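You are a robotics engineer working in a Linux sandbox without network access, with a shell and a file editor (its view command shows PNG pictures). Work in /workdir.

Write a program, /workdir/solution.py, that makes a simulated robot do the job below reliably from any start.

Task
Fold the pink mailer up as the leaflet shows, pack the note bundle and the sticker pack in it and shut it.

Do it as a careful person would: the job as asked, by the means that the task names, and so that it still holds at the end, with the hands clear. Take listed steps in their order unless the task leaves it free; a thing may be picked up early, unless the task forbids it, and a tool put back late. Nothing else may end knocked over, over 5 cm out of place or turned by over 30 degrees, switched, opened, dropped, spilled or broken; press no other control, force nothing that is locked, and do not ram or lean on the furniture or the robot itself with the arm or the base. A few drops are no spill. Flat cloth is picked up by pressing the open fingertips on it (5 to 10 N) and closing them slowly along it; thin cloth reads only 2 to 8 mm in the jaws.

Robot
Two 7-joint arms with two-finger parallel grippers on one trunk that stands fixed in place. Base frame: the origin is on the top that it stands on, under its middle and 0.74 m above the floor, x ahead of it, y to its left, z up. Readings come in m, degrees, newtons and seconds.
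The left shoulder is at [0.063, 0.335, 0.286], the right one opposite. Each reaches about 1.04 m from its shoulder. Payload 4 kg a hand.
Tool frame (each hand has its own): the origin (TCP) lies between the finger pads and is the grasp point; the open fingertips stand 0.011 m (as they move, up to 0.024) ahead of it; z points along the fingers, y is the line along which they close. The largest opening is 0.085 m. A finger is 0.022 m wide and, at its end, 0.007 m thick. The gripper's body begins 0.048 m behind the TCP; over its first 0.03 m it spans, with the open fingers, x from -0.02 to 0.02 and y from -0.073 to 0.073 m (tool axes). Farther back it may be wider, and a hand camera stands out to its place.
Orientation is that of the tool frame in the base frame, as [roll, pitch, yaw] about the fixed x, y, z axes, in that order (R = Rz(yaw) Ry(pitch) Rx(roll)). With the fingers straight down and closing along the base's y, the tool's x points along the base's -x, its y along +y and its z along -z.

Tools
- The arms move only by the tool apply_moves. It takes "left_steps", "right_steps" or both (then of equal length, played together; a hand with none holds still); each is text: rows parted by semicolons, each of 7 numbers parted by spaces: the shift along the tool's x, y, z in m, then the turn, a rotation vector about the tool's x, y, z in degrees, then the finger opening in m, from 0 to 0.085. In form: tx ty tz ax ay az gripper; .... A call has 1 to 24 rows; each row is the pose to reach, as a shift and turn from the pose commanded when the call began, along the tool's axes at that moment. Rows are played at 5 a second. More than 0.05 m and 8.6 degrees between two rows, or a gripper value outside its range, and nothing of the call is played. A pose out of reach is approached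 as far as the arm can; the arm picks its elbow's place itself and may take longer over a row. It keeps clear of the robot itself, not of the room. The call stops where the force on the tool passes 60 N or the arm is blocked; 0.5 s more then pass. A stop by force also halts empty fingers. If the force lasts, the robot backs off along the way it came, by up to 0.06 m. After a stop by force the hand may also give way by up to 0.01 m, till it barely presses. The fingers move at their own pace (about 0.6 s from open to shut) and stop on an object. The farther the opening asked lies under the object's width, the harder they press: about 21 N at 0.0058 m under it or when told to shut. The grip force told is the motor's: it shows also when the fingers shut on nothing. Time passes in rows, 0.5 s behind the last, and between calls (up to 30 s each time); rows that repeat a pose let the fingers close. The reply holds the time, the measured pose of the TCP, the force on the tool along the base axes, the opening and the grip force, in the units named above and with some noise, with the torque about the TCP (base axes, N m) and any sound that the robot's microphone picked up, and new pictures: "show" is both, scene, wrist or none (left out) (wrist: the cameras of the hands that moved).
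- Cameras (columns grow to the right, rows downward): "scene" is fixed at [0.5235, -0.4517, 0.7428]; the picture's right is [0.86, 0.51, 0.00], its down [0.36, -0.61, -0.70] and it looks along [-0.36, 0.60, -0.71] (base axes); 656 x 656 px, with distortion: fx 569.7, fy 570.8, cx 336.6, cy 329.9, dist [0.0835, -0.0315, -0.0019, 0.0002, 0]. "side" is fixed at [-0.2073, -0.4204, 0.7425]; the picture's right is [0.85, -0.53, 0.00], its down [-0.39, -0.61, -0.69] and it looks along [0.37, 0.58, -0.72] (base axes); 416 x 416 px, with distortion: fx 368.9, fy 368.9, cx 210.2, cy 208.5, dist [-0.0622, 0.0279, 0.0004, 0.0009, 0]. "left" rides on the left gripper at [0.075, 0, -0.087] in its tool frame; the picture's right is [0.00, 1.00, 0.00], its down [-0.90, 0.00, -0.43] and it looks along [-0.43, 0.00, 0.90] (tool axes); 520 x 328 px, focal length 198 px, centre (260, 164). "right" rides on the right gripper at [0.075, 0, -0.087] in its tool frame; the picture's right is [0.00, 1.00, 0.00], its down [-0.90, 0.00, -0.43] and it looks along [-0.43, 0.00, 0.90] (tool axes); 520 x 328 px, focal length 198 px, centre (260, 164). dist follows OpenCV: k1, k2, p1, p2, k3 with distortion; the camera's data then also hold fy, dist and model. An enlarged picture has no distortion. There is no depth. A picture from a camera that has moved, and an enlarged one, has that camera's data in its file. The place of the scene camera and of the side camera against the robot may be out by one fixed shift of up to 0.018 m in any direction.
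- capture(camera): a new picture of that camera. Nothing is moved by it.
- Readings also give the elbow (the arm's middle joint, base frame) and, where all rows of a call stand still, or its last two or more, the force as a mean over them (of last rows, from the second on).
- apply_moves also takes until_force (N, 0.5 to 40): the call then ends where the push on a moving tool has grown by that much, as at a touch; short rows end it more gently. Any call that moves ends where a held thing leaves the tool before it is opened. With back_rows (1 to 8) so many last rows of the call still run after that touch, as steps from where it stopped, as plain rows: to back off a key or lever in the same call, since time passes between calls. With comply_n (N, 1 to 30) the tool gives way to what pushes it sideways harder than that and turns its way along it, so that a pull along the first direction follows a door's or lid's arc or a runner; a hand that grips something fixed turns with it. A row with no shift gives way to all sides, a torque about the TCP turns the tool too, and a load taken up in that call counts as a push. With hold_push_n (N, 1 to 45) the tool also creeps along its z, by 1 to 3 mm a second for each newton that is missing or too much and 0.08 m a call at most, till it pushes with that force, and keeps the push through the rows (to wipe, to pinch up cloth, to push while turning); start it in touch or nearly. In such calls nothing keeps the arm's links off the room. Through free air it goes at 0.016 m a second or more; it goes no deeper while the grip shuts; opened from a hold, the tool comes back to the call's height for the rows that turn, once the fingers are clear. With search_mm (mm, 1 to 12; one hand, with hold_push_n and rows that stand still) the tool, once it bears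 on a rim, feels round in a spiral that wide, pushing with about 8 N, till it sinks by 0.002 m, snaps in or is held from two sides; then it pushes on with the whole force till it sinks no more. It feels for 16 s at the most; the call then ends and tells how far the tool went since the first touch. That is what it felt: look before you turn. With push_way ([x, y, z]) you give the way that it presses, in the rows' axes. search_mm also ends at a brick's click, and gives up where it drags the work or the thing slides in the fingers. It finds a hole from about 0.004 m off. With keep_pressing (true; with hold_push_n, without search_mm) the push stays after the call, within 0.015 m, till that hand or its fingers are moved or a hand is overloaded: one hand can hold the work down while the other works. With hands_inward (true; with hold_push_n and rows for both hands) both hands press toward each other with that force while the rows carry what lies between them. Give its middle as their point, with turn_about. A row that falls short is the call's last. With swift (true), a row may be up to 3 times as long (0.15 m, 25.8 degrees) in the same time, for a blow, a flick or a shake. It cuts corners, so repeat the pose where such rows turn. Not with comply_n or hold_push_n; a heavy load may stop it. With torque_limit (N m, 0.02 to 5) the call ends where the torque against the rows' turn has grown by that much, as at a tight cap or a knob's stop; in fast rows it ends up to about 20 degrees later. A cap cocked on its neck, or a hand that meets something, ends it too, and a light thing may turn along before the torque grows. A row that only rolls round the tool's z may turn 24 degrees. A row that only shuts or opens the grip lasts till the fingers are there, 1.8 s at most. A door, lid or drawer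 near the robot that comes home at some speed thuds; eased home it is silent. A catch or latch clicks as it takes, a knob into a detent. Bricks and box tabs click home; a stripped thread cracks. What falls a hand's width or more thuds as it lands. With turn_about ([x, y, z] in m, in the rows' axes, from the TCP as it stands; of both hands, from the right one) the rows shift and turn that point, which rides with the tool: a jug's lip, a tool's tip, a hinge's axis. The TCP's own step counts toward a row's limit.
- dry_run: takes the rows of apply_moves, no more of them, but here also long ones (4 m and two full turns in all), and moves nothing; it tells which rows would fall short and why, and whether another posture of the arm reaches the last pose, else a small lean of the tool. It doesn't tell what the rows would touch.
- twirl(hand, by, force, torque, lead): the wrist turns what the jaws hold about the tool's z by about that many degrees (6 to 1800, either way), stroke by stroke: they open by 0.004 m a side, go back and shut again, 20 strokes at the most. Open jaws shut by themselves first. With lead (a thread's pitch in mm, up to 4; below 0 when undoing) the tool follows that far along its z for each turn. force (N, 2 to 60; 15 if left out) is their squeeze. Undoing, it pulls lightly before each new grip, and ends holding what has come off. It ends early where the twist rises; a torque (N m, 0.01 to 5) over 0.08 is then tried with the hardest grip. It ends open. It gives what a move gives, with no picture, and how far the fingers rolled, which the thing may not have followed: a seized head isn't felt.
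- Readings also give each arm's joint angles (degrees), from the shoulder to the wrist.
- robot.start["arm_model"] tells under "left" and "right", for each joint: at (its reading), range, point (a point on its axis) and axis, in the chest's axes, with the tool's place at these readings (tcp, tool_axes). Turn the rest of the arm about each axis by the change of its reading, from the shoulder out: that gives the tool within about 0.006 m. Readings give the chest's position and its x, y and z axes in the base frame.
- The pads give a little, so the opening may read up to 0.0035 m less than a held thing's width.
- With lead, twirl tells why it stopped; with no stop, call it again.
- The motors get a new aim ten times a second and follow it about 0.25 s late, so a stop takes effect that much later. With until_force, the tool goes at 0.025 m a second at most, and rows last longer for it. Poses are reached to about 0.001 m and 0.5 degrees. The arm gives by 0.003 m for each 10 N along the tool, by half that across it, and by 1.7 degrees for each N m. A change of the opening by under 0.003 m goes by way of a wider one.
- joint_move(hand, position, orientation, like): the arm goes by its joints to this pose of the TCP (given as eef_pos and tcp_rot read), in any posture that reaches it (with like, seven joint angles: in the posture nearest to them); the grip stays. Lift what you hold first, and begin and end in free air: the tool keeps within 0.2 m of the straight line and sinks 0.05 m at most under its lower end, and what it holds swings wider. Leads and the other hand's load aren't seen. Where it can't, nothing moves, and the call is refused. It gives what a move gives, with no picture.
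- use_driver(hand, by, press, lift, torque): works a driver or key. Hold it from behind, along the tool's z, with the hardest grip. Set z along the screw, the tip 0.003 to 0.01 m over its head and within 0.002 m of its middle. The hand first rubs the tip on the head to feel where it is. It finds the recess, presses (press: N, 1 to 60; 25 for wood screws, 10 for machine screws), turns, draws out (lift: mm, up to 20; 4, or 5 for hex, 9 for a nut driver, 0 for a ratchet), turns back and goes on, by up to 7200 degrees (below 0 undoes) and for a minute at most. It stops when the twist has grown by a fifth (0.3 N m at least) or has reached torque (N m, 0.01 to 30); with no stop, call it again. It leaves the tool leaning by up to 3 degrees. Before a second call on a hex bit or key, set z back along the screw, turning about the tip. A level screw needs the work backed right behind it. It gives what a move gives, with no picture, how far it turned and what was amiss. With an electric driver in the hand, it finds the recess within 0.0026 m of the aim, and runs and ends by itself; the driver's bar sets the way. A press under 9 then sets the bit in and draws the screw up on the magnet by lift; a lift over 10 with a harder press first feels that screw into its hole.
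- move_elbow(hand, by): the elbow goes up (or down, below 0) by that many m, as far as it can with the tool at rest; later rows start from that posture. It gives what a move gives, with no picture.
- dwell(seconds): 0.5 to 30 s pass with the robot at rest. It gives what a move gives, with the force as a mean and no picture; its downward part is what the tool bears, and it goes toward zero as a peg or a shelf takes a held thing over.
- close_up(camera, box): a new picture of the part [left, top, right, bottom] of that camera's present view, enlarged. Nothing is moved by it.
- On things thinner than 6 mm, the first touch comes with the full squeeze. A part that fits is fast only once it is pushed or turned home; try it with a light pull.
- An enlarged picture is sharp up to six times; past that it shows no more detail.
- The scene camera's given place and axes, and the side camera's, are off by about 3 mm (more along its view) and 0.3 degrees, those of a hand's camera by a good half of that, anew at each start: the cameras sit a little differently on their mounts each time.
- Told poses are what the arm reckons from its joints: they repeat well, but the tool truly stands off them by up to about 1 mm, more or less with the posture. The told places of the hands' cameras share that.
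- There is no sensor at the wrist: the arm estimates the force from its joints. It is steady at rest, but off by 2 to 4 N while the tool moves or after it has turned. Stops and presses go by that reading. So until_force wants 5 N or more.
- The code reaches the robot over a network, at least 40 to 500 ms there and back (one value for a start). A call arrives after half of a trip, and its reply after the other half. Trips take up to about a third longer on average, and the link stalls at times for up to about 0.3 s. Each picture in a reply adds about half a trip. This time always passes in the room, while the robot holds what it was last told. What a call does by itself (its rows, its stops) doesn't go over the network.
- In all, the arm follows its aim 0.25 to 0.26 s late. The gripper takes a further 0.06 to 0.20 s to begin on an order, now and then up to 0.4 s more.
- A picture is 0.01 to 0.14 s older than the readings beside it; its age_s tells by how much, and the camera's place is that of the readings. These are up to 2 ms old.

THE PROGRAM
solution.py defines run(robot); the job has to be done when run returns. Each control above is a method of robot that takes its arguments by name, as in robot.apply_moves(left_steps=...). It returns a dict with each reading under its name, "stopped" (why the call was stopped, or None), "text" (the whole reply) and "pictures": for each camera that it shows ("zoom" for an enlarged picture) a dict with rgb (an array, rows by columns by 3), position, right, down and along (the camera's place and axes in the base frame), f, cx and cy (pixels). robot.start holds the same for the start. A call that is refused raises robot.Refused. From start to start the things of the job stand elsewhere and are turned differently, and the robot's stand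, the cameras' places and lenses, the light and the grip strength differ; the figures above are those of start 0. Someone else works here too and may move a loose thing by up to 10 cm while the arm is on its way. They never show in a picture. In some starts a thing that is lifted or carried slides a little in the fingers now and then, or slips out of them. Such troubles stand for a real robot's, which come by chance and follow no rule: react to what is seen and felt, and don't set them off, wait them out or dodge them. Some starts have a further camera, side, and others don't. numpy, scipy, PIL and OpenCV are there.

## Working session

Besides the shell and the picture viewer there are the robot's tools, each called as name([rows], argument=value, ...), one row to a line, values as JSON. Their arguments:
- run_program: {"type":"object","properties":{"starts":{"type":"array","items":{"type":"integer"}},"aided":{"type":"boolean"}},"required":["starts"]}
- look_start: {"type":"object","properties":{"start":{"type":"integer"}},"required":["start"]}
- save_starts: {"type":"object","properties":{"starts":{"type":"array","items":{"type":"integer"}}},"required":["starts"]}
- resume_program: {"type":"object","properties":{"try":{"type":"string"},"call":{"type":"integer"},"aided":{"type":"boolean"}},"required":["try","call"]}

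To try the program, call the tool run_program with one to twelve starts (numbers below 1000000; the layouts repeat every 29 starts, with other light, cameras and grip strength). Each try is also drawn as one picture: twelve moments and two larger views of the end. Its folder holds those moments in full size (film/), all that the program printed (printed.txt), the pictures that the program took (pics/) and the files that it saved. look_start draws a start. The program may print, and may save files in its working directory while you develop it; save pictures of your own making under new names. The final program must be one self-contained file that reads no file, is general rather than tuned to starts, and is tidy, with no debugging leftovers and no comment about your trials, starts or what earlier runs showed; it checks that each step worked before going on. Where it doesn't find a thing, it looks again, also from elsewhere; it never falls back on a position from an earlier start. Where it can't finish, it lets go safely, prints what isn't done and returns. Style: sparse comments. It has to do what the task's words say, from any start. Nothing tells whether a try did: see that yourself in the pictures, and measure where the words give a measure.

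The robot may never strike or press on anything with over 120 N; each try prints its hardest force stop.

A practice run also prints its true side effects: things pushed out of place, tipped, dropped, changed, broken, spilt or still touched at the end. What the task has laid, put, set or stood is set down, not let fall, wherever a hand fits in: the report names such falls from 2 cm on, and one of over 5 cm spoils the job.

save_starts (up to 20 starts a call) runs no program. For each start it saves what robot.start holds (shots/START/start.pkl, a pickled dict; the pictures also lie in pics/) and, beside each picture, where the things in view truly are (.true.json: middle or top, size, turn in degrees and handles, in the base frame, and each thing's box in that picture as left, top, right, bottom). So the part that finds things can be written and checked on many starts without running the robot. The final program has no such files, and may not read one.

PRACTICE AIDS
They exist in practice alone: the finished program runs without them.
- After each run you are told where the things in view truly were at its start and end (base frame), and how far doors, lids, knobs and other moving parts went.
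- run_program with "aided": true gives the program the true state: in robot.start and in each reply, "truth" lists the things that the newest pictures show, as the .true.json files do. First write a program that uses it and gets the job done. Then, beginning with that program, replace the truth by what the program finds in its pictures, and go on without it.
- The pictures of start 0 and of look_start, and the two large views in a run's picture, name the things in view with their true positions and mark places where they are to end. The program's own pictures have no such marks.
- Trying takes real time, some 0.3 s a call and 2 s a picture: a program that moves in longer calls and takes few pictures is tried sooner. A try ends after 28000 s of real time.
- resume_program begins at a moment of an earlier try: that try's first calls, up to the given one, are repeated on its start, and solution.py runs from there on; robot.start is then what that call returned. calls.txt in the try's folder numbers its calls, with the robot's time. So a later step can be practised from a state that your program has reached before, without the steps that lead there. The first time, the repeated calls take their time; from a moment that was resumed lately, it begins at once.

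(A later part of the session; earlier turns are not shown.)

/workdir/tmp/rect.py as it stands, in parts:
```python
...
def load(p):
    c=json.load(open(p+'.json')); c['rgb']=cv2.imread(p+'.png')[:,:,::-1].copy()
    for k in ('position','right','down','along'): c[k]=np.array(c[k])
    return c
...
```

```bash
cd /workdir; cp solution.py old/solution_087.py
python3 - <<'E'
import glob,cv2,numpy as np,json
def crop(f,at,half,size=260):
    c=json.load(open(f[:-4]+'.json')); im=cv2.imread(f)
    g=lambda *ks:next(np.array(c[k]) for k in ks if k in c)
    d=np.array(at)-g('position'); z=d@g('along'); fl=g('f','fx'); u=fl*(d@g('right'))/z+g('cx'); v=fl*(d@g('down'))/z+g('cy'); k=size/(2*fl*half/z)
    return cv2.warpAffine(im,np.array([[k,0,size/2-k*u],[0,k,size/2-k*v]]),(size,size),flags=cv2.INTER_CUBIC)
T=[]
for s in range(210,222):
    F=sorted(glob.glob(f'runs/087_start{s}/pics/*_left.png'))
    a=crop(F[-6],(0.22,0,0.03),0.12); b=crop(F[-1],(0.21,0,0.04),0.12); cv2.putText(a,str(s),(5,20),0,0.7,(0,255,255),2); T.append(np.hstack([a,b]))
cv2.imwrite('tmp/m.png',np.vstack([np.hstack(T[i:i+3]) for i in range(0,12,3)]))
E
```

```text
(no output)
```

View /workdir/tmp/m.png

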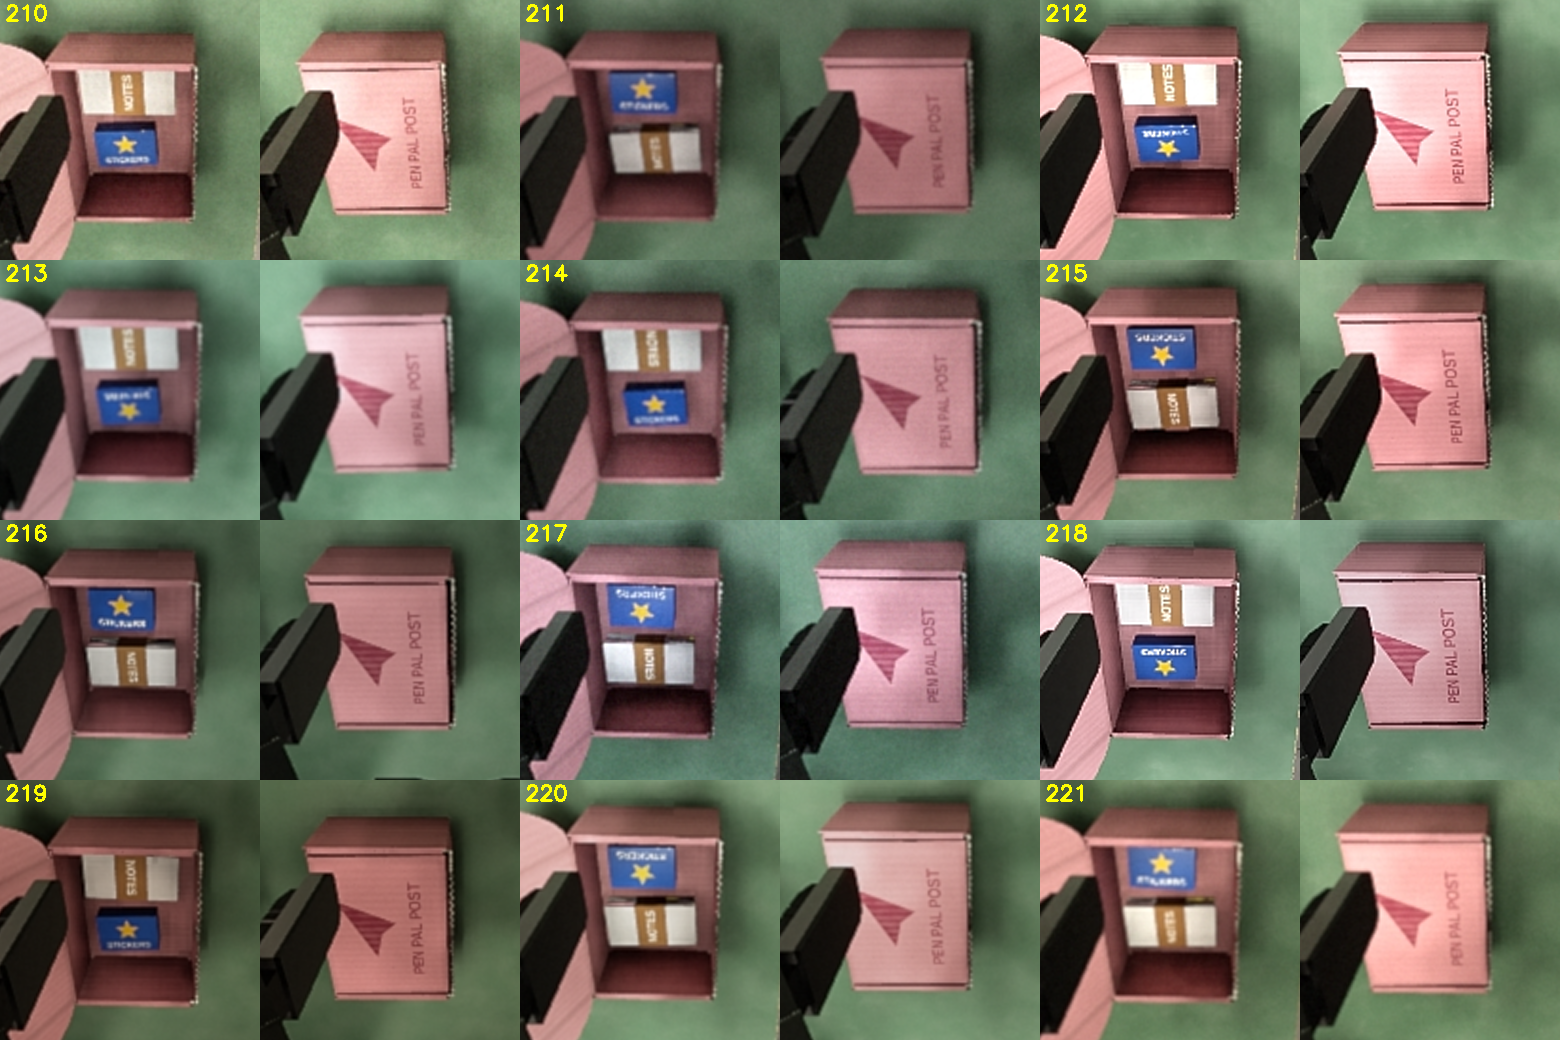

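run_program(starts=[222,223,224,225,226,227,228,229,230,231,232,233])

```text
start 222: the program ran to its end; ended at 670 s after 271 calls; force stops 0; side effects: none; picture: runs/088_start222/film.png
truly, at the start (base frame, m): pink mailer middle [0.212, 0.073, 0.001], turned 63.0 degrees; note bundle middle [0.154, -0.248, 0.009], turned 94.0 degrees; pink mailer inside top [0.208, 0.075, 0.002], turned 63.0 degrees; sticker pack middle [0.26, 0.398, 0.009], turned -141.0 degrees; pink mailer front wall middle [0.286, 0.034, 0.001], turned to 0.0 degrees (shut 90.0, open 0.0); pink mailer left front ear middle [0.236, -0.061, 0.001], turned to -0.0 degrees (shut 90.0, open 0.0); pink mailer right front ear middle [0.335, 0.131, 0.001], turned to -0.0 degrees (shut 90.0, open 0.0); pink mailer left outer wall middle [0.159, -0.029, 0.001], turned to -0.0 degrees (shut 90.0, open 0.0); pink mailer right outer wall middle [0.264, 0.175, 0.001], turned to -0.0 degrees (shut 90.0, open 0.0); pink mailer left wall top middle [0.145, -0.056, 0.001], turned to 0.0 degrees (shut 90.0, open 0.0); pink mailer right wall top middle [0.279, 0.202, 0.001], turned to 0.0 degrees (shut 90.0, open 0.0); pink mailer left inner wall middle [0.131, -0.083, 0.001], turned to 0.0 degrees (shut 90.0, open 0.0); pink mailer right inner wall middle [0.293, 0.229, 0.001], turned to 0.0 degrees (shut 90.0, open 0.0); pink mailer back wall middle [0.137, 0.112, 0.001], turned to -0.0 degrees (shut 90.0, open 0.0); pink mailer left back ear middle [0.088, 0.015, 0.001], turned to 0.0 degrees (shut 90.0, open 0.0); pink mailer right back ear middle [0.188, 0.207, 0.001], turned to 0.0 degrees (shut 90.0, open 0.0)
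truly, at the end (base frame, m): pink mailer middle [0.202, 0.003, 0.001], turned 90.0 degrees; note bundle middle [0.2, 0.04, 0.011], turned -1.0 degrees; pink mailer inside top [0.198, 0.003, 0.002], turned 90.0 degrees; sticker pack middle [0.192, -0.03, 0.011], turned 0.0 degrees; pink mailer right wall top middle [0.202, 0.087, 0.058], turned to 93.9 degrees (shut 90.0, open 0.0); pink mailer left wall top middle [0.202, -0.081, 0.058], turned to 93.2 degrees (shut 90.0, open 0.0); pink mailer right front ear middle [0.235, 0.087, 0.029], turned to 89.5 degrees (shut 90.0, open 0.0); pink mailer left front ear middle [0.235, -0.081, 0.029], turned to 89.5 degrees (shut 90.0, open 0.0); pink mailer right lid wing middle [0.204, 0.081, 0.036], turned to 87.7 degrees (shut 90.0, open 0.0); pink mailer left lid wing middle [0.204, -0.075, 0.036], turned to 88.3 degrees (shut 90.0, open 0.0); pink mailer right outer wall middle [0.202, 0.089, 0.03], turned to 89.6 degrees (shut 90.0, open 0.0); pink mailer left outer wall middle [0.202, -0.083, 0.03], turned to 89.6 degrees (shut 90.0, open 0.0); pink mailer right inner wall middle [0.202, 0.084, 0.03], turned to 86.5 degrees (shut 90.0, open 0.0); pink mailer left inner wall middle [0.202, -0.078, 0.03], turned to 86.7 degrees (shut 90.0, open 0.0); pink mailer right back ear middle [0.171, 0.087, 0.027], turned to 89.5 degrees (shut 90.0, open 0.0); pink mailer left back ear middle [0.171, -0.081, 0.027], turned to 89.5 degrees (shut 90.0, open 0.0)
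truly, parts that move: pink mailer front wall turns from 90 (shut) to 0 (open) degrees: 0 at the start, 0 to 145.7 on the way, 86.5 at the end; pink mailer left front ear turns from 90 (shut) to 0 (open) degrees: -0 at the start, -18.3 to 157.8 on the way, 89.5 at the end; pink mailer right front ear turns from 90 (shut) to 0 (open) degrees: -0 at the start, -18.3 to 154.6 on the way, 89.5 at the end; pink mailer left outer wall turns from 90 (shut) to 0 (open) degrees: -0 at the start, -0 to 90.6 on the way, 89.6 at the end; pink mailer right outer wall turns from 90 (shut) to 0 (open) degrees: -0 at the start, -0.2 to 90.5 on the way, 89.6 at the end; pink mailer left wall top turns from 90 (shut) to 0 (open) degrees: 0 at the start, 0 to 93.7 on the way, 93.2 at the end; pink mailer right wall top turns from 90 (shut) to 0 (open) degrees: 0 at the start, 0 to 94.2 on the way, 93.9 at the end; pink mailer left inner wall turns from 90 (shut) to 0 (open) degrees: 0 at the start, 0 to 134.8 on the way, 86.7 at the end
While trying to pack the note bundle: it has moved.
The mailer is folded, packed and shut.

start 223: the program ran to its end; ended at 577 s after 281 calls; force stops 0; side effects: none; picture: runs/088_start223/film.png
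truly, at the start (base frame, m): pink mailer middle [0.236, 0.04, 0.001], turned 100.0 degrees; note bundle middle [0.156, -0.256, 0.009], turned -118.0 degrees; pink mailer inside top [0.232, 0.04, 0.002], turned 100.0 degrees; sticker pack middle [0.234, 0.376, 0.009], turned 87.0 degrees; pink mailer left front ear middle [0.336, -0.052, 0.001], turned to -0.0 degrees (shut 90.0, open 0.0); pink mailer front wall middle [0.319, 0.055, 0.001], turned to 0.0 degrees (shut 90.0, open 0.0); pink mailer left outer wall middle [0.256, -0.072, 0.001], turned to -0.0 degrees (shut 90.0, open 0.0); pink mailer left wall top middle [0.261, -0.103, 0.001], turned to 0.0 degrees (shut 90.0, open 0.0); pink mailer left inner wall middle [0.267, -0.133, 0.001], turned to 0.0 degrees (shut 90.0, open 0.0); pink mailer left back ear middle [0.173, -0.081, 0.001], turned to 0.0 degrees (shut 90.0, open 0.0); pink mailer right front ear middle [0.299, 0.161, 0.001], turned to -0.0 degrees (shut 90.0, open 0.0); pink mailer back wall middle [0.153, 0.025, 0.001], turned to -0.0 degrees (shut 90.0, open 0.0); pink mailer right outer wall middle [0.216, 0.153, 0.001], turned to -0.0 degrees (shut 90.0, open 0.0); pink mailer right wall top middle [0.21, 0.183, 0.001], turned to 0.0 degrees (shut 90.0, open 0.0); pink mailer right inner wall middle [0.205, 0.213, 0.001], turned to 0.0 degrees (shut 90.0, open 0.0); pink mailer left lid wing middle [0.086, -0.087, 0.001], turned to 0.0 degrees (shut 90.0, open 0.0)
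truly, at the end (base frame, m): pink mailer middle [0.206, -0.002, 0.001], turned 89.0 degrees; note bundle middle [0.207, -0.036, 0.011], turned -178.0 degrees; pink mailer inside top [0.202, -0.002, 0.002], turned 89.0 degrees; sticker pack middle [0.198, 0.031, 0.011], turned 179.0 degrees; pink mailer left wall top middle [0.205, -0.086, 0.058], turned to 92.0 degrees (shut 90.0, open 0.0); pink mailer right wall top middle [0.207, 0.082, 0.058], turned to 93.2 degrees (shut 90.0, open 0.0); pink mailer left front ear middle [0.238, -0.086, 0.029], turned to 89.5 degrees (shut 90.0, open 0.0); pink mailer right front ear middle [0.24, 0.081, 0.029], turned to 89.5 degrees (shut 90.0, open 0.0); pink mailer left lid wing middle [0.207, -0.08, 0.036], turned to 88.6 degrees (shut 90.0, open 0.0); pink mailer right lid wing middle [0.209, 0.076, 0.036], turned to 87.7 degrees (shut 90.0, open 0.0); pink mailer left outer wall middle [0.205, -0.088, 0.03], turned to 89.5 degrees (shut 90.0, open 0.0); pink mailer right outer wall middle [0.207, 0.084, 0.03], turned to 89.6 degrees (shut 90.0, open 0.0); pink mailer left inner wall middle [0.205, -0.083, 0.03], turned to 87.6 degrees (shut 90.0, open 0.0); pink mailer right inner wall middle [0.207, 0.079, 0.03], turned to 87.3 degrees (shut 90.0, open 0.0); pink mailer left back ear middle [0.174, -0.085, 0.028], turned to 89.5 degrees (shut 90.0, open 0.0); pink mailer right back ear middle [0.176, 0.082, 0.028], turned to 89.5 degrees (shut 90.0, open 0.0)
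truly, parts that move: pink mailer left front ear turns from 90 (shut) to 0 (open) degrees: -0 at the start, -20.9 to 155.5 on the way, 89.5 at the end; pink mailer front wall turns from 90 (shut) to 0 (open) degrees: 0 at the start, 0 to 146.5 on the way, 86.6 at the end; pink mailer left outer wall turns from 90 (shut) to 0 (open) degrees: -0 at the start, -0.2 to 90.6 on the way, 89.5 at the end; pink mailer left wall top turns from 90 (shut) to 0 (open) degrees: 0 at the start, 0 to 93.1 on the way, 92 at the end; pink mailer left inner wall turns from 90 (shut) to 0 (open) degrees: 0 at the start, 0 to 135.1 on the way, 87.6 at the end; pink mailer left back ear turns from 90 (shut) to 0 (open) degrees: 0 at the start, -23.8 to 153.6 on the way, 89.5 at the end; pink mailer right front ear turns from 90 (shut) to 0 (open) degrees: -0 at the start, -20.9 to 155.5 on the way, 89.5 at the end; pink mailer back wall turns from 90 (shut) to 0 (open) degrees: -0 at the start, -0 to 147.5 on the way, 88.3 at the end
While trying to pack the note bundle: it has moved.
The mailer is folded, packed and shut.

start 224: the program ran to its end; ended at 579 s after 285 calls; force stops 1, the hardest at 60 N; side effects: none; picture: runs/088_start224/film.png
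truly, at the start (base frame, m): pink mailer middle [0.177, 0.118, 0.001], turned 117.0 degrees; note bundle middle [0.201, -0.292, 0.009], turned -21.0 degrees; pink mailer inside top [0.174, 0.116, 0.002], turned 117.0 degrees; sticker pack middle [0.249, 0.361, 0.009], turned 49.0 degrees; pink mailer left front ear middle [0.3, 0.059, 0.001], turned to -0.0 degrees (shut 90.0, open 0.0); pink mailer left inner wall middle [0.257, -0.039, 0.001], turned to 0.0 degrees (shut 90.0, open 0.0); pink mailer left wall top middle [0.243, -0.012, 0.001], turned to 0.0 degrees (shut 90.0, open 0.0); pink mailer left outer wall middle [0.229, 0.016, 0.001], turned to -0.0 degrees (shut 90.0, open 0.0); pink mailer front wall middle [0.252, 0.156, 0.001], turned to 0.0 degrees (shut 90.0, open 0.0); pink mailer left back ear middle [0.152, -0.016, 0.001], turned to 0.0 degrees (shut 90.0, open 0.0); pink mailer right front ear middle [0.202, 0.252, 0.001], turned to -0.0 degrees (shut 90.0, open 0.0); pink mailer back wall middle [0.102, 0.079, 0.001], turned to -0.0 degrees (shut 90.0, open 0.0); pink mailer left lid wing middle [0.071, -0.047, 0.001], turned to 0.0 degrees (shut 90.0, open 0.0)
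truly, at the end (base frame, m): pink mailer middle [0.202, 0.0, 0.001], turned 90.0 degrees; note bundle middle [0.196, 0.032, 0.011], turned -1.0 degrees; pink mailer inside top [0.198, 0.0, 0.002], turned 90.0 degrees; sticker pack middle [0.193, -0.033, 0.011], turned 2.0 degrees; pink mailer left wall top middle [0.202, -0.084, 0.058], turned to 92.3 degrees (shut 90.0, open 0.0); pink mailer right wall top middle [0.202, 0.083, 0.058], turned to 93.0 degrees (shut 90.0, open 0.0); pink mailer left front ear middle [0.235, -0.084, 0.029], turned to 89.5 degrees (shut 90.0, open 0.0); pink mailer right front ear middle [0.234, 0.083, 0.029], turned to 89.5 degrees (shut 90.0, open 0.0); pink mailer left lid wing middle [0.204, -0.078, 0.035], turned to 88.2 degrees (shut 90.0, open 0.0); pink mailer right lid wing middle [0.203, 0.078, 0.035], turned to 87.7 degrees (shut 90.0, open 0.0); pink mailer left outer wall middle [0.202, -0.086, 0.03], turned to 89.5 degrees (shut 90.0, open 0.0); pink mailer right outer wall middle [0.202, 0.086, 0.03], turned to 89.6 degrees (shut 90.0, open 0.0); pink mailer left inner wall middle [0.202, -0.081, 0.03], turned to 87.6 degrees (shut 90.0, open 0.0); pink mailer right inner wall middle [0.202, 0.081, 0.03], turned to 87.4 degrees (shut 90.0, open 0.0); pink mailer left back ear middle [0.172, -0.084, 0.027], turned to 89.5 degrees (shut 90.0, open 0.0); pink mailer right back ear middle [0.171, 0.083, 0.027], turned to 89.5 degrees (shut 90.0, open 0.0)
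truly, parts that move: pink mailer left front ear turns from 90 (shut) to 0 (open) degrees: -0 at the start, -24.4 to 154.8 on the way, 89.5 at the end; pink mailer left inner wall turns from 90 (shut) to 0 (open) degrees: 0 at the start, 0 to 134.4 on the way, 87.6 at the end; pink mailer left wall top turns from 90 (shut) to 0 (open) degrees: 0 at the start, 0 to 94 on the way, 92.3 at the end; pink mailer left outer wall turns from 90 (shut) to 0 (open) degrees: -0 at the start, -0 to 90.6 on the way, 89.5 at the end; pink mailer front wall turns from 90 (shut) to 0 (open) degrees: 0 at the start, 0 to 147.8 on the way, 88.1 at the end; pink mailer left back ear turns from 90 (shut) to 0 (open) degrees: 0 at the start, -25.6 to 155.6 on the way, 89.5 at the end; pink mailer right front ear turns from 90 (shut) to 0 (open) degrees: -0 at the start, -24.4 to 153.6 on the way, 89.5 at the end; pink mailer back wall turns from 90 (shut) to 0 (open) degrees: -0 at the start, -0 to 148.2 on the way, 91.2 at the end
While trying to raise the front wall: a move was stopped: stopped in row 8 (right hand): the force on the tool passed its limit at 60 N (the readings are from after the stop); the commanded pose is now the measured one.
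The mailer is folded, packed and shut.

start 225: the program ran to its end; ended at 603 s after 282 calls; force stops 0; side effects: none; picture: runs/088_start225/film.png
truly, at the start (base frame, m): pink mailer middle [0.207, -0.016, 0.001], turned 104.0 degrees; note bundle middle [0.267, -0.304, 0.009], turned 13.0 degrees; pink mailer inside top [0.203, -0.017, 0.002], turned 104.0 degrees; sticker pack middle [0.04, 0.203, 0.009], turned -133.0 degrees; pink mailer front wall middle [0.288, 0.004, 0.001], turned to 0.0 degrees (shut 90.0, open 0.0); pink mailer right front ear middle [0.261, 0.109, 0.001], turned to -0.0 degrees (shut 90.0, open 0.0); pink mailer left inner wall middle [0.249, -0.187, 0.001], turned to 0.0 degrees (shut 90.0, open 0.0); pink mailer left front ear middle [0.313, -0.101, 0.001], turned to -0.0 degrees (shut 90.0, open 0.0); pink mailer left wall top middle [0.242, -0.157, 0.001], turned to 0.0 degrees (shut 90.0, open 0.0); pink mailer left outer wall middle [0.234, -0.127, 0.001], turned to -0.0 degrees (shut 90.0, open 0.0); pink mailer right outer wall middle [0.179, 0.095, 0.001], turned to -0.0 degrees (shut 90.0, open 0.0); pink mailer right wall top middle [0.171, 0.125, 0.001], turned to 0.0 degrees (shut 90.0, open 0.0); slotted wall middle [0.222, -0.545, 0.044], turned 90.0 degrees; pink mailer right inner wall middle [0.164, 0.154, 0.001], turned to 0.0 degrees (shut 90.0, open 0.0); pink mailer left back ear middle [0.152, -0.141, 0.001], turned to 0.0 degrees (shut 90.0, open 0.0)
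truly, at the end (base frame, m): pink mailer middle [0.208, -0.004, 0.001], turned 91.0 degrees; note bundle middle [0.209, 0.03, 0.011], turned 1.0 degrees; pink mailer inside top [0.204, -0.004, 0.002], turned 91.0 degrees; sticker pack middle [0.202, -0.039, 0.011], turned 1.0 degrees; pink mailer left wall top middle [0.209, -0.088, 0.058], turned to 93.0 degrees (shut 90.0, open 0.0); pink mailer right wall top middle [0.207, 0.079, 0.058], turned to 93.2 degrees (shut 90.0, open 0.0); pink mailer left front ear middle [0.242, -0.088, 0.029], turned to 89.5 degrees (shut 90.0, open 0.0); pink mailer right front ear middle [0.24, 0.08, 0.029], turned to 89.5 degrees (shut 90.0, open 0.0); pink mailer left lid wing middle [0.211, -0.083, 0.035], turned to 88.2 degrees (shut 90.0, open 0.0); pink mailer right lid wing middle [0.209, 0.074, 0.035], turned to 87.7 degrees (shut 90.0, open 0.0); pink mailer left outer wall middle [0.209, -0.09, 0.03], turned to 89.6 degrees (shut 90.0, open 0.0); pink mailer left inner wall middle [0.209, -0.086, 0.03], turned to 86.9 degrees (shut 90.0, open 0.0); pink mailer right outer wall middle [0.207, 0.082, 0.03], turned to 89.6 degrees (shut 90.0, open 0.0); pink mailer right inner wall middle [0.207, 0.077, 0.03], turned to 87.3 degrees (shut 90.0, open 0.0); pink mailer left back ear middle [0.179, -0.088, 0.027], turned to 89.5 degrees (shut 90.0, open 0.0); pink mailer right back ear middle [0.176, 0.079, 0.027], turned to 89.5 degrees (shut 90.0, open 0.0)
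truly, parts that move: pink mailer front wall turns from 90 (shut) to 0 (open) degrees: 0 at the start, 0 to 145.8 on the way, 86.6 at the end; pink mailer right front ear turns from 90 (shut) to 0 (open) degrees: -0 at the start, -18.5 to 154.8 on the way, 89.5 at the end; pink mailer left inner wall turns from 90 (shut) to 0 (open) degrees: 0 at the start, 0 to 134.2 on the way, 86.9 at the end; pink mailer left front ear turns from 90 (shut) to 0 (open) degrees: -0 at the start, -18.5 to 156.2 on the way, 89.5 at the end; pink mailer left wall top turns from 90 (shut) to 0 (open) degrees: 0 at the start, 0 to 94.8 on the way, 93 at the end; pink mailer left outer wall turns from 90 (shut) to 0 (open) degrees: -0 at the start, -0.2 to 90.6 on the way, 89.6 at the end; pink mailer right outer wall turns from 90 (shut) to 0 (open) degrees: -0 at the start, -0.2 to 90.5 on the way, 89.6 at the end; pink mailer right wall top turns from 90 (shut) to 0 (open) degrees: 0 at the start, -0.1 to 93.5 on the way, 93.2 at the end
While trying to pack the note bundle: a move was stopped: stopped in row 8 (left hand): the held thing left the tool; the commanded pose is now the measured one.
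The mailer is folded, packed and shut.

start 226: the program ran to its end; ended at 641 s after 290 calls; force stops 0; side effects: none; picture: runs/088_start226/film.png
truly, at the start (base frame, m): pink mailer middle [0.226, 0.066, 0.001], turned 70.0 degrees; note bundle middle [0.104, -0.181, 0.009], turned -40.0 degrees; pink mailer inside top [0.222, 0.067, 0.002], turned 70.0 degrees; sticker pack middle [0.318, 0.37, 0.009], turned -1.0 degrees; pink mailer front wall middle [0.305, 0.037, 0.001], turned to 0.0 degrees (shut 90.0, open 0.0); pink mailer left front ear middle [0.266, -0.064, 0.001], turned to -0.0 degrees (shut 90.0, open 0.0); pink mailer right front ear middle [0.341, 0.139, 0.001], turned to -0.0 degrees (shut 90.0, open 0.0); pink mailer left outer wall middle [0.186, -0.041, 0.001], turned to -0.0 degrees (shut 90.0, open 0.0); pink mailer left wall top middle [0.176, -0.07, 0.001], turned to 0.0 degrees (shut 90.0, open 0.0); pink mailer left inner wall middle [0.165, -0.099, 0.001], turned to 0.0 degrees (shut 90.0, open 0.0); pink mailer right outer wall middle [0.266, 0.173, 0.001], turned to -0.0 degrees (shut 90.0, open 0.0); pink mailer right wall top middle [0.276, 0.202, 0.001], turned to 0.0 degrees (shut 90.0, open 0.0); pink mailer right inner wall middle [0.287, 0.231, 0.001], turned to 0.0 degrees (shut 90.0, open 0.0); pink mailer back wall middle [0.147, 0.095, 0.001], turned to -0.0 degrees (shut 90.0, open 0.0); pink mailer left back ear middle [0.111, -0.007, 0.001], turned to 0.0 degrees (shut 90.0, open 0.0)
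truly, at the end (base frame, m): pink mailer middle [0.209, -0.004, 0.001], turned 89.0 degrees; note bundle middle [0.208, 0.032, 0.011], turned 0.0 degrees; pink mailer inside top [0.205, -0.004, 0.002], turned 89.0 degrees; sticker pack middle [0.204, -0.038, 0.011], turned 0.0 degrees; pink mailer left wall top middle [0.208, -0.088, 0.058], turned to 88.1 degrees (shut 90.0, open 0.0); pink mailer right wall top middle [0.209, 0.08, 0.058], turned to 91.8 degrees (shut 90.0, open 0.0); pink mailer left front ear middle [0.241, -0.088, 0.03], turned to 89.5 degrees (shut 90.0, open 0.0); pink mailer right front ear middle [0.243, 0.079, 0.03], turned to 89.5 degrees (shut 90.0, open 0.0); pink mailer left lid wing middle [0.21, -0.082, 0.036], turned to 88.7 degrees (shut 90.0, open 0.0); pink mailer right lid wing middle [0.211, 0.074, 0.036], turned to 87.7 degrees (shut 90.0, open 0.0); pink mailer left outer wall middle [0.208, -0.09, 0.03], turned to 89.5 degrees (shut 90.0, open 0.0); pink mailer left inner wall middle [0.208, -0.085, 0.03], turned to 91.4 degrees (shut 90.0, open 0.0); pink mailer right outer wall middle [0.209, 0.082, 0.03], turned to 89.6 degrees (shut 90.0, open 0.0); pink mailer right inner wall middle [0.209, 0.077, 0.03], turned to 88.7 degrees (shut 90.0, open 0.0); pink mailer left back ear middle [0.177, -0.087, 0.027], turned to 89.5 degrees (shut 90.0, open 0.0); pink mailer right back ear middle [0.179, 0.08, 0.027], turned to 89.5 degrees (shut 90.0, open 0.0)
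truly, parts that move: pink mailer front wall turns from 90 (shut) to 0 (open) degrees: 0 at the start, 0 to 145.6 on the way, 85.3 at the end; pink mailer left front ear turns from 90 (shut) to 0 (open) degrees: -0 at the start, -18.2 to 157.5 on the way, 89.5 at the end; pink mailer right front ear turns from 90 (shut) to 0 (open) degrees: -0 at the start, -18.2 to 157.6 on the way, 89.5 at the end; pink mailer left outer wall turns from 90 (shut) to 0 (open) degrees: -0 at the start, -0.1 to 90.5 on the way, 89.5 at the end; pink mailer left wall top turns from 90 (shut) to 0 (open) degrees: 0 at the start, 0 to 89.7 on the way, 88.1 at the end; pink mailer left inner wall turns from 90 (shut) to 0 (open) degrees: 0 at the start, 0 to 134.8 on the way, 91.4 at the end; pink mailer right outer wall turns from 90 (shut) to 0 (open) degrees: -0 at the start, -0.2 to 90.5 on the way, 89.6 at the end; pink mailer right wall top turns from 90 (shut) to 0 (open) degrees: 0 at the start, 0 to 91.8 on the way, 91.8 at the end
While trying to move the note bundle out of the way: it has moved.
The mailer is folded, packed and shut.

start 227: the program ran to its end; ended at 609 s after 274 calls; force stops 0; side effects: none; picture: runs/088_start227/film.png
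truly, at the start (base frame, m): pink mailer middle [0.201, -0.034, 0.001], turned 87.0 degrees; note bundle middle [0.236, -0.314, 0.009], turned 73.0 degrees; pink mailer inside top [0.197, -0.034, 0.002], turned 87.0 degrees; sticker pack middle [0.2, 0.343, 0.009], turned -81.0 degrees; pink mailer left front ear middle [0.279, -0.146, 0.001], turned to -0.0 degrees (shut 90.0, open 0.0); pink mailer right front ear middle [0.289, 0.069, 0.001], turned to -0.0 degrees (shut 90.0, open 0.0); pink mailer right inner wall middle [0.21, 0.141, 0.001], turned to 0.0 degrees (shut 90.0, open 0.0); pink mailer right wall top middle [0.208, 0.111, 0.001], turned to 0.0 degrees (shut 90.0, open 0.0); pink mailer right outer wall middle [0.207, 0.08, 0.001], turned to -0.0 degrees (shut 90.0, open 0.0); pink mailer front wall middle [0.285, -0.038, 0.001], turned to 0.0 degrees (shut 90.0, open 0.0); pink mailer left inner wall middle [0.193, -0.21, 0.001], turned to 0.0 degrees (shut 90.0, open 0.0); pink mailer left wall top middle [0.194, -0.179, 0.001], turned to 0.0 degrees (shut 90.0, open 0.0); pink mailer left outer wall middle [0.196, -0.149, 0.001], turned to -0.0 degrees (shut 90.0, open 0.0)
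truly, at the end (base frame, m): pink mailer middle [0.203, 0.001, 0.001], turned 89.0 degrees; note bundle middle [0.201, 0.038, 0.011], turned 180.0 degrees; pink mailer inside top [0.199, 0.001, 0.002], turned 89.0 degrees; sticker pack middle [0.195, -0.03, 0.011], turned 1.0 degrees; pink mailer right wall top middle [0.205, 0.085, 0.058], turned to 92.8 degrees (shut 90.0, open 0.0); pink mailer left wall top middle [0.201, -0.082, 0.058], turned to 88.5 degrees (shut 90.0, open 0.0); pink mailer right front ear middle [0.237, 0.084, 0.029], turned to 89.5 degrees (shut 90.0, open 0.0); pink mailer left front ear middle [0.233, -0.083, 0.029], turned to 89.5 degrees (shut 90.0, open 0.0); pink mailer right lid wing middle [0.206, 0.08, 0.036], turned to 87.7 degrees (shut 90.0, open 0.0); pink mailer left lid wing middle [0.203, -0.077, 0.036], turned to 88.6 degrees (shut 90.0, open 0.0); pink mailer right outer wall middle [0.205, 0.087, 0.03], turned to 89.6 degrees (shut 90.0, open 0.0); pink mailer right inner wall middle [0.205, 0.083, 0.03], turned to 87.6 degrees (shut 90.0, open 0.0); pink mailer left outer wall middle [0.201, -0.085, 0.03], turned to 89.5 degrees (shut 90.0, open 0.0); pink mailer left inner wall middle [0.201, -0.08, 0.03], turned to 91.1 degrees (shut 90.0, open 0.0); pink mailer right back ear middle [0.174, 0.086, 0.027], turned to 89.5 degrees (shut 90.0, open 0.0); pink mailer left back ear middle [0.17, -0.082, 0.027], turned to 89.5 degrees (shut 90.0, open 0.0)
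truly, parts that move: pink mailer left front ear turns from 90 (shut) to 0 (open) degrees: -0 at the start, -22.4 to 155.1 on the way, 89.5 at the end; pink mailer right front ear turns from 90 (shut) to 0 (open) degrees: -0 at the start, -22.4 to 152.8 on the way, 89.5 at the end; pink mailer right inner wall turns from 90 (shut) to 0 (open) degrees: 0 at the start, 0 to 130.1 on the way, 87.6 at the end; pink mailer right wall top turns from 90 (shut) to 0 (open) degrees: 0 at the start, 0 to 93.1 on the way, 92.8 at the end; pink mailer right outer wall turns from 90 (shut) to 0 (open) degrees: -0 at the start, -0.1 to 90.5 on the way, 89.6 at the end; pink mailer front wall turns from 90 (shut) to 0 (open) degrees: 0 at the start, 0 to 147.1 on the way, 87.8 at the end; pink mailer left inner wall turns from 90 (shut) to 0 (open) degrees: 0 at the start, 0 to 136.1 on the way, 91.1 at the end; pink mailer left wall top turns from 90 (shut) to 0 (open) degrees: 0 at the start, -0.1 to 90.1 on the way, 88.5 at the end
The mailer is folded, packed and shut.

start 228: the program ran to its end; ended at 653 s after 299 calls; force stops 0; side effects: none; picture: runs/088_start228/film.png
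truly, at the start (base frame, m): pink mailer middle [0.162, -0.074, 0.001], turned 96.0 degrees; note bundle middle [0.161, -0.319, 0.01], turned 68.0 degrees; pink mailer inside top [0.158, -0.074, 0.002], turned 96.0 degrees; sticker pack middle [0.233, 0.264, 0.009], turned -48.0 degrees; pink mailer left front ear middle [0.256, -0.172, 0.001], turned to -0.0 degrees (shut 90.0, open 0.0); pink mailer left inner wall middle [0.181, -0.249, 0.001], turned to -0.0 degrees (shut 90.0, open 0.0); plywood wall middle [0.146, -0.545, 0.044], turned 90.0 degrees; pink mailer left wall top middle [0.178, -0.218, 0.001], turned to -0.0 degrees (shut 90.0, open 0.0); pink mailer right front ear middle [0.233, 0.042, 0.001], turned to -0.0 degrees (shut 90.0, open 0.0); pink mailer left outer wall middle [0.174, -0.188, 0.001], turned to -0.0 degrees (shut 90.0, open 0.0); pink mailer front wall middle [0.246, -0.065, 0.001], turned to -0.0 degrees (shut 90.0, open 0.0); plywood wall middle [0.108, -0.545, 0.044], turned 90.0 degrees
truly, at the end (base frame, m): pink mailer middle [0.206, -0.001, 0.001], turned 91.0 degrees; note bundle middle [0.204, 0.04, 0.011], turned 1.0 degrees; pink mailer inside top [0.202, -0.001, 0.002], turned 91.0 degrees; sticker pack middle [0.196, -0.034, 0.011], turned 2.0 degrees; pink mailer left wall top middle [0.207, -0.085, 0.058], turned to 93.6 degrees (shut 90.0, open 0.0); pink mailer right wall top middle [0.206, 0.083, 0.058], turned to 92.4 degrees (shut 90.0, open 0.0); pink mailer left front ear middle [0.24, -0.084, 0.029], turned to 89.5 degrees (shut 90.0, open 0.0); pink mailer right front ear middle [0.239, 0.083, 0.029], turned to 89.5 degrees (shut 90.0, open 0.0); pink mailer left lid wing middle [0.209, -0.079,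 0.036], turned to 88.2 degrees (shut 90.0, open 0.0); pink mailer right lid wing middle [0.207, 0.077, 0.036], turned to 87.7 degrees (shut 90.0, open 0.0); pink mailer left outer wall middle [0.207, -0.087, 0.03], turned to 89.6 degrees (shut 90.0, open 0.0); pink mailer left inner wall middle [0.207, -0.082, 0.03], turned to 86.4 degrees (shut 90.0, open 0.0); pink mailer right outer wall middle [0.206, 0.085, 0.03], turned to 89.6 degrees (shut 90.0, open 0.0); pink mailer right inner wall middle [0.206, 0.081, 0.03], turned to 88.0 degrees (shut 90.0, open 0.0); pink mailer left back ear middle [0.177, -0.085, 0.027], turned to 89.5 degrees (shut 90.0, open 0.0); pink mailer right back ear middle [0.175, 0.082, 0.027], turned to 89.5 degrees (shut 90.0, open 0.0)
truly, parts that move: pink mailer left front ear turns from 90 (shut) to 0 (open) degrees: -0 at the start, -23.7 to 154.6 on the way, 89.5 at the end; pink mailer left inner wall turns from 90 (shut) to 0 (open) degrees: -0 at the start, -0 to 135.4 on the way, 86.4 at the end; pink mailer left wall top turns from 90 (shut) to 0 (open) degrees: -0 at the start, -0 to 95.3 on the way, 93.6 at the end; pink mailer right front ear turns from 90 (shut) to 0 (open) degrees: -0 at the start, -23.7 to 153.7 on the way, 89.5 at the end; pink mailer left outer wall turns from 90 (shut) to 0 (open) degrees: -0 at the start, -0 to 90.6 on the way, 89.6 at the end; pink mailer front wall turns from 90 (shut) to 0 (open) degrees: -0 at the start, -0 to 147.5 on the way, 86.7 at the end; pink mailer right inner wall turns from 90 (shut) to 0 (open) degrees: 0 at the start, 0 to 131.1 on the way, 88 at the end; pink mailer right wall top turns from 90 (shut) to 0 (open) degrees: 0 at the start, 0 to 92.7 on the way, 92.4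 at the end
While trying to pack the note bundle: it has moved.
The mailer is folded, packed and shut.

start 229: the program ran to its end; ended at 551 s after 270 calls; force stops 0; side effects: none; picture: runs/088_start229/film.png
truly, at the start (base frame, m): pink mailer middle [0.156, 0.136, 0.001], turned 120.0 degrees; note bundle middle [0.157, -0.185, 0.009], turned -4.0 degrees; pink mailer inside top [0.153, 0.134, 0.002], turned 120.0 degrees; sticker pack middle [0.156, 0.417, 0.009], turned 87.0 degrees; pink mailer left front ear middle [0.282, 0.083, 0.001], turned to -0.0 degrees (shut 90.0, open 0.0); pink mailer left inner wall middle [0.243, -0.017, 0.001], turned to 0.0 degrees (shut 90.0, open 0.0); pink mailer left wall top middle [0.228, 0.01, 0.001], turned to 0.0 degrees (shut 90.0, open 0.0); pink mailer left outer wall middle [0.213, 0.036, 0.001], turned to -0.0 degrees (shut 90.0, open 0.0); pink mailer front wall middle [0.229, 0.178, 0.001], turned to 0.0 degrees (shut 90.0, open 0.0); pink mailer left back ear middle [0.138, 0.001, 0.001], turned to 0.0 degrees (shut 90.0, open 0.0); pink mailer back wall middle [0.083, 0.094, 0.001], turned to -0.0 degrees (shut 90.0, open 0.0); pink mailer left lid wing middle [0.058, -0.034, 0.001], turned to 0.0 degrees (shut 90.0, open 0.0); pink mailer right front ear middle [0.175, 0.271, 0.001], turned to -0.0 degrees (shut 90.0, open 0.0)
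truly, at the end (base frame, m): pink mailer middle [0.208, -0.001, 0.001], turned 90.0 degrees; note bundle middle [0.209, 0.031, 0.011], turned 1.0 degrees; pink mailer inside top [0.204, -0.001, 0.002], turned 90.0 degrees; sticker pack middle [0.205, -0.036, 0.011], turned 6.0 degrees; pink mailer left wall top middle [0.208, -0.084, 0.058], turned to 92.5 degrees (shut 90.0, open 0.0); pink mailer right wall top middle [0.208, 0.083, 0.058], turned to 94.8 degrees (shut 90.0, open 0.0); pink mailer left front ear middle [0.242, -0.084, 0.03], turned to 89.5 degrees (shut 90.0, open 0.0); pink mailer right front ear middle [0.242, 0.083, 0.03], turned to 89.5 degrees (shut 90.0, open 0.0); pink mailer left lid wing middle [0.21, -0.079, 0.036], turned to 88.4 degrees (shut 90.0, open 0.0); pink mailer right lid wing middle [0.21, 0.078, 0.036], turned to 87.7 degrees (shut 90.0, open 0.0); pink mailer left outer wall middle [0.208, -0.087, 0.03], turned to 89.5 degrees (shut 90.0, open 0.0); pink mailer left inner wall middle [0.208, -0.082, 0.03], turned to 87.2 degrees (shut 90.0, open 0.0); pink mailer right outer wall middle [0.208, 0.085, 0.03], turned to 89.6 degrees (shut 90.0, open 0.0); pink mailer right inner wall middle [0.208, 0.081, 0.03], turned to 85.7 degrees (shut 90.0, open 0.0); pink mailer left back ear middle [0.178, -0.084, 0.027], turned to 89.5 degrees (shut 90.0, open 0.0); pink mailer right back ear middle [0.178, 0.083, 0.027], turned to 89.5 degrees (shut 90.0, open 0.0)
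truly, parts that move: pink mailer left front ear turns from 90 (shut) to 0 (open) degrees: -0 at the start, -17.6 to 158.2 on the way, 89.5 at the end; pink mailer left inner wall turns from 90 (shut) to 0 (open) degrees: 0 at the start, 0 to 134.6 on the way, 87.2 at the end; pink mailer left wall top turns from 90 (shut) to 0 (open) degrees: 0 at the start, 0 to 94.3 on the way, 92.5 at the end; pink mailer left outer wall turns from 90 (shut) to 0 (open) degrees: -0 at the start, -0.1 to 90.6 on the way, 89.5 at the end; pink mailer front wall turns from 90 (shut) to 0 (open) degrees: 0 at the start, 0 to 145.5 on the way, 86 at the end; pink mailer left back ear turns from 90 (shut) to 0 (open) degrees: 0 at the start, -21.1 to 152.6 on the way, 89.5 at the end; pink mailer back wall turns from 90 (shut) to 0 (open) degrees: -0 at the start, -0 to 146.6 on the way, 91.3 at the end; pink mailer left lid wing turns from 90 (shut) to 0 (open) degrees: 0 at the start, -0.4 to 91.6 on the way, 88.4 at the end
The mailer is folded, packed and shut.

start 230: the program ran to its end; ended at 620 s after 270 calls; force stops 0; side effects: none; picture: runs/088_start230/film.png
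truly, at the start (base frame, m): pink mailer middle [0.166, 0.001, 0.001], turned 59.0 degrees; note bundle middle [0.216, -0.353, 0.009], turned -99.0 degrees; pink mailer inside top [0.163, 0.003, 0.002], turned 59.0 degrees; sticker pack middle [0.144, 0.259, 0.009], turned -35.0 degrees; pink mailer right front ear middle [0.292, 0.052, 0.001], turned to -0.0 degrees (shut 90.0, open 0.0); pink mailer right inner wall middle [0.256, 0.152, 0.001], turned to 0.0 degrees (shut 90.0, open 0.0); pink mailer right wall top middle [0.24, 0.126, 0.001], turned to 0.0 degrees (shut 90.0, open 0.0); pink mailer right outer wall middle [0.224, 0.1, 0.001], turned to -0.0 degrees (shut 90.0, open 0.0); pink mailer front wall middle [0.238, -0.042, 0.001], turned to 0.0 degrees (shut 90.0, open 0.0); pink mailer left front ear middle [0.182, -0.134, 0.001], turned to -0.0 degrees (shut 90.0, open 0.0); pink mailer right back ear middle [0.15, 0.137, 0.001], turned to 0.0 degrees (shut 90.0, open 0.0)
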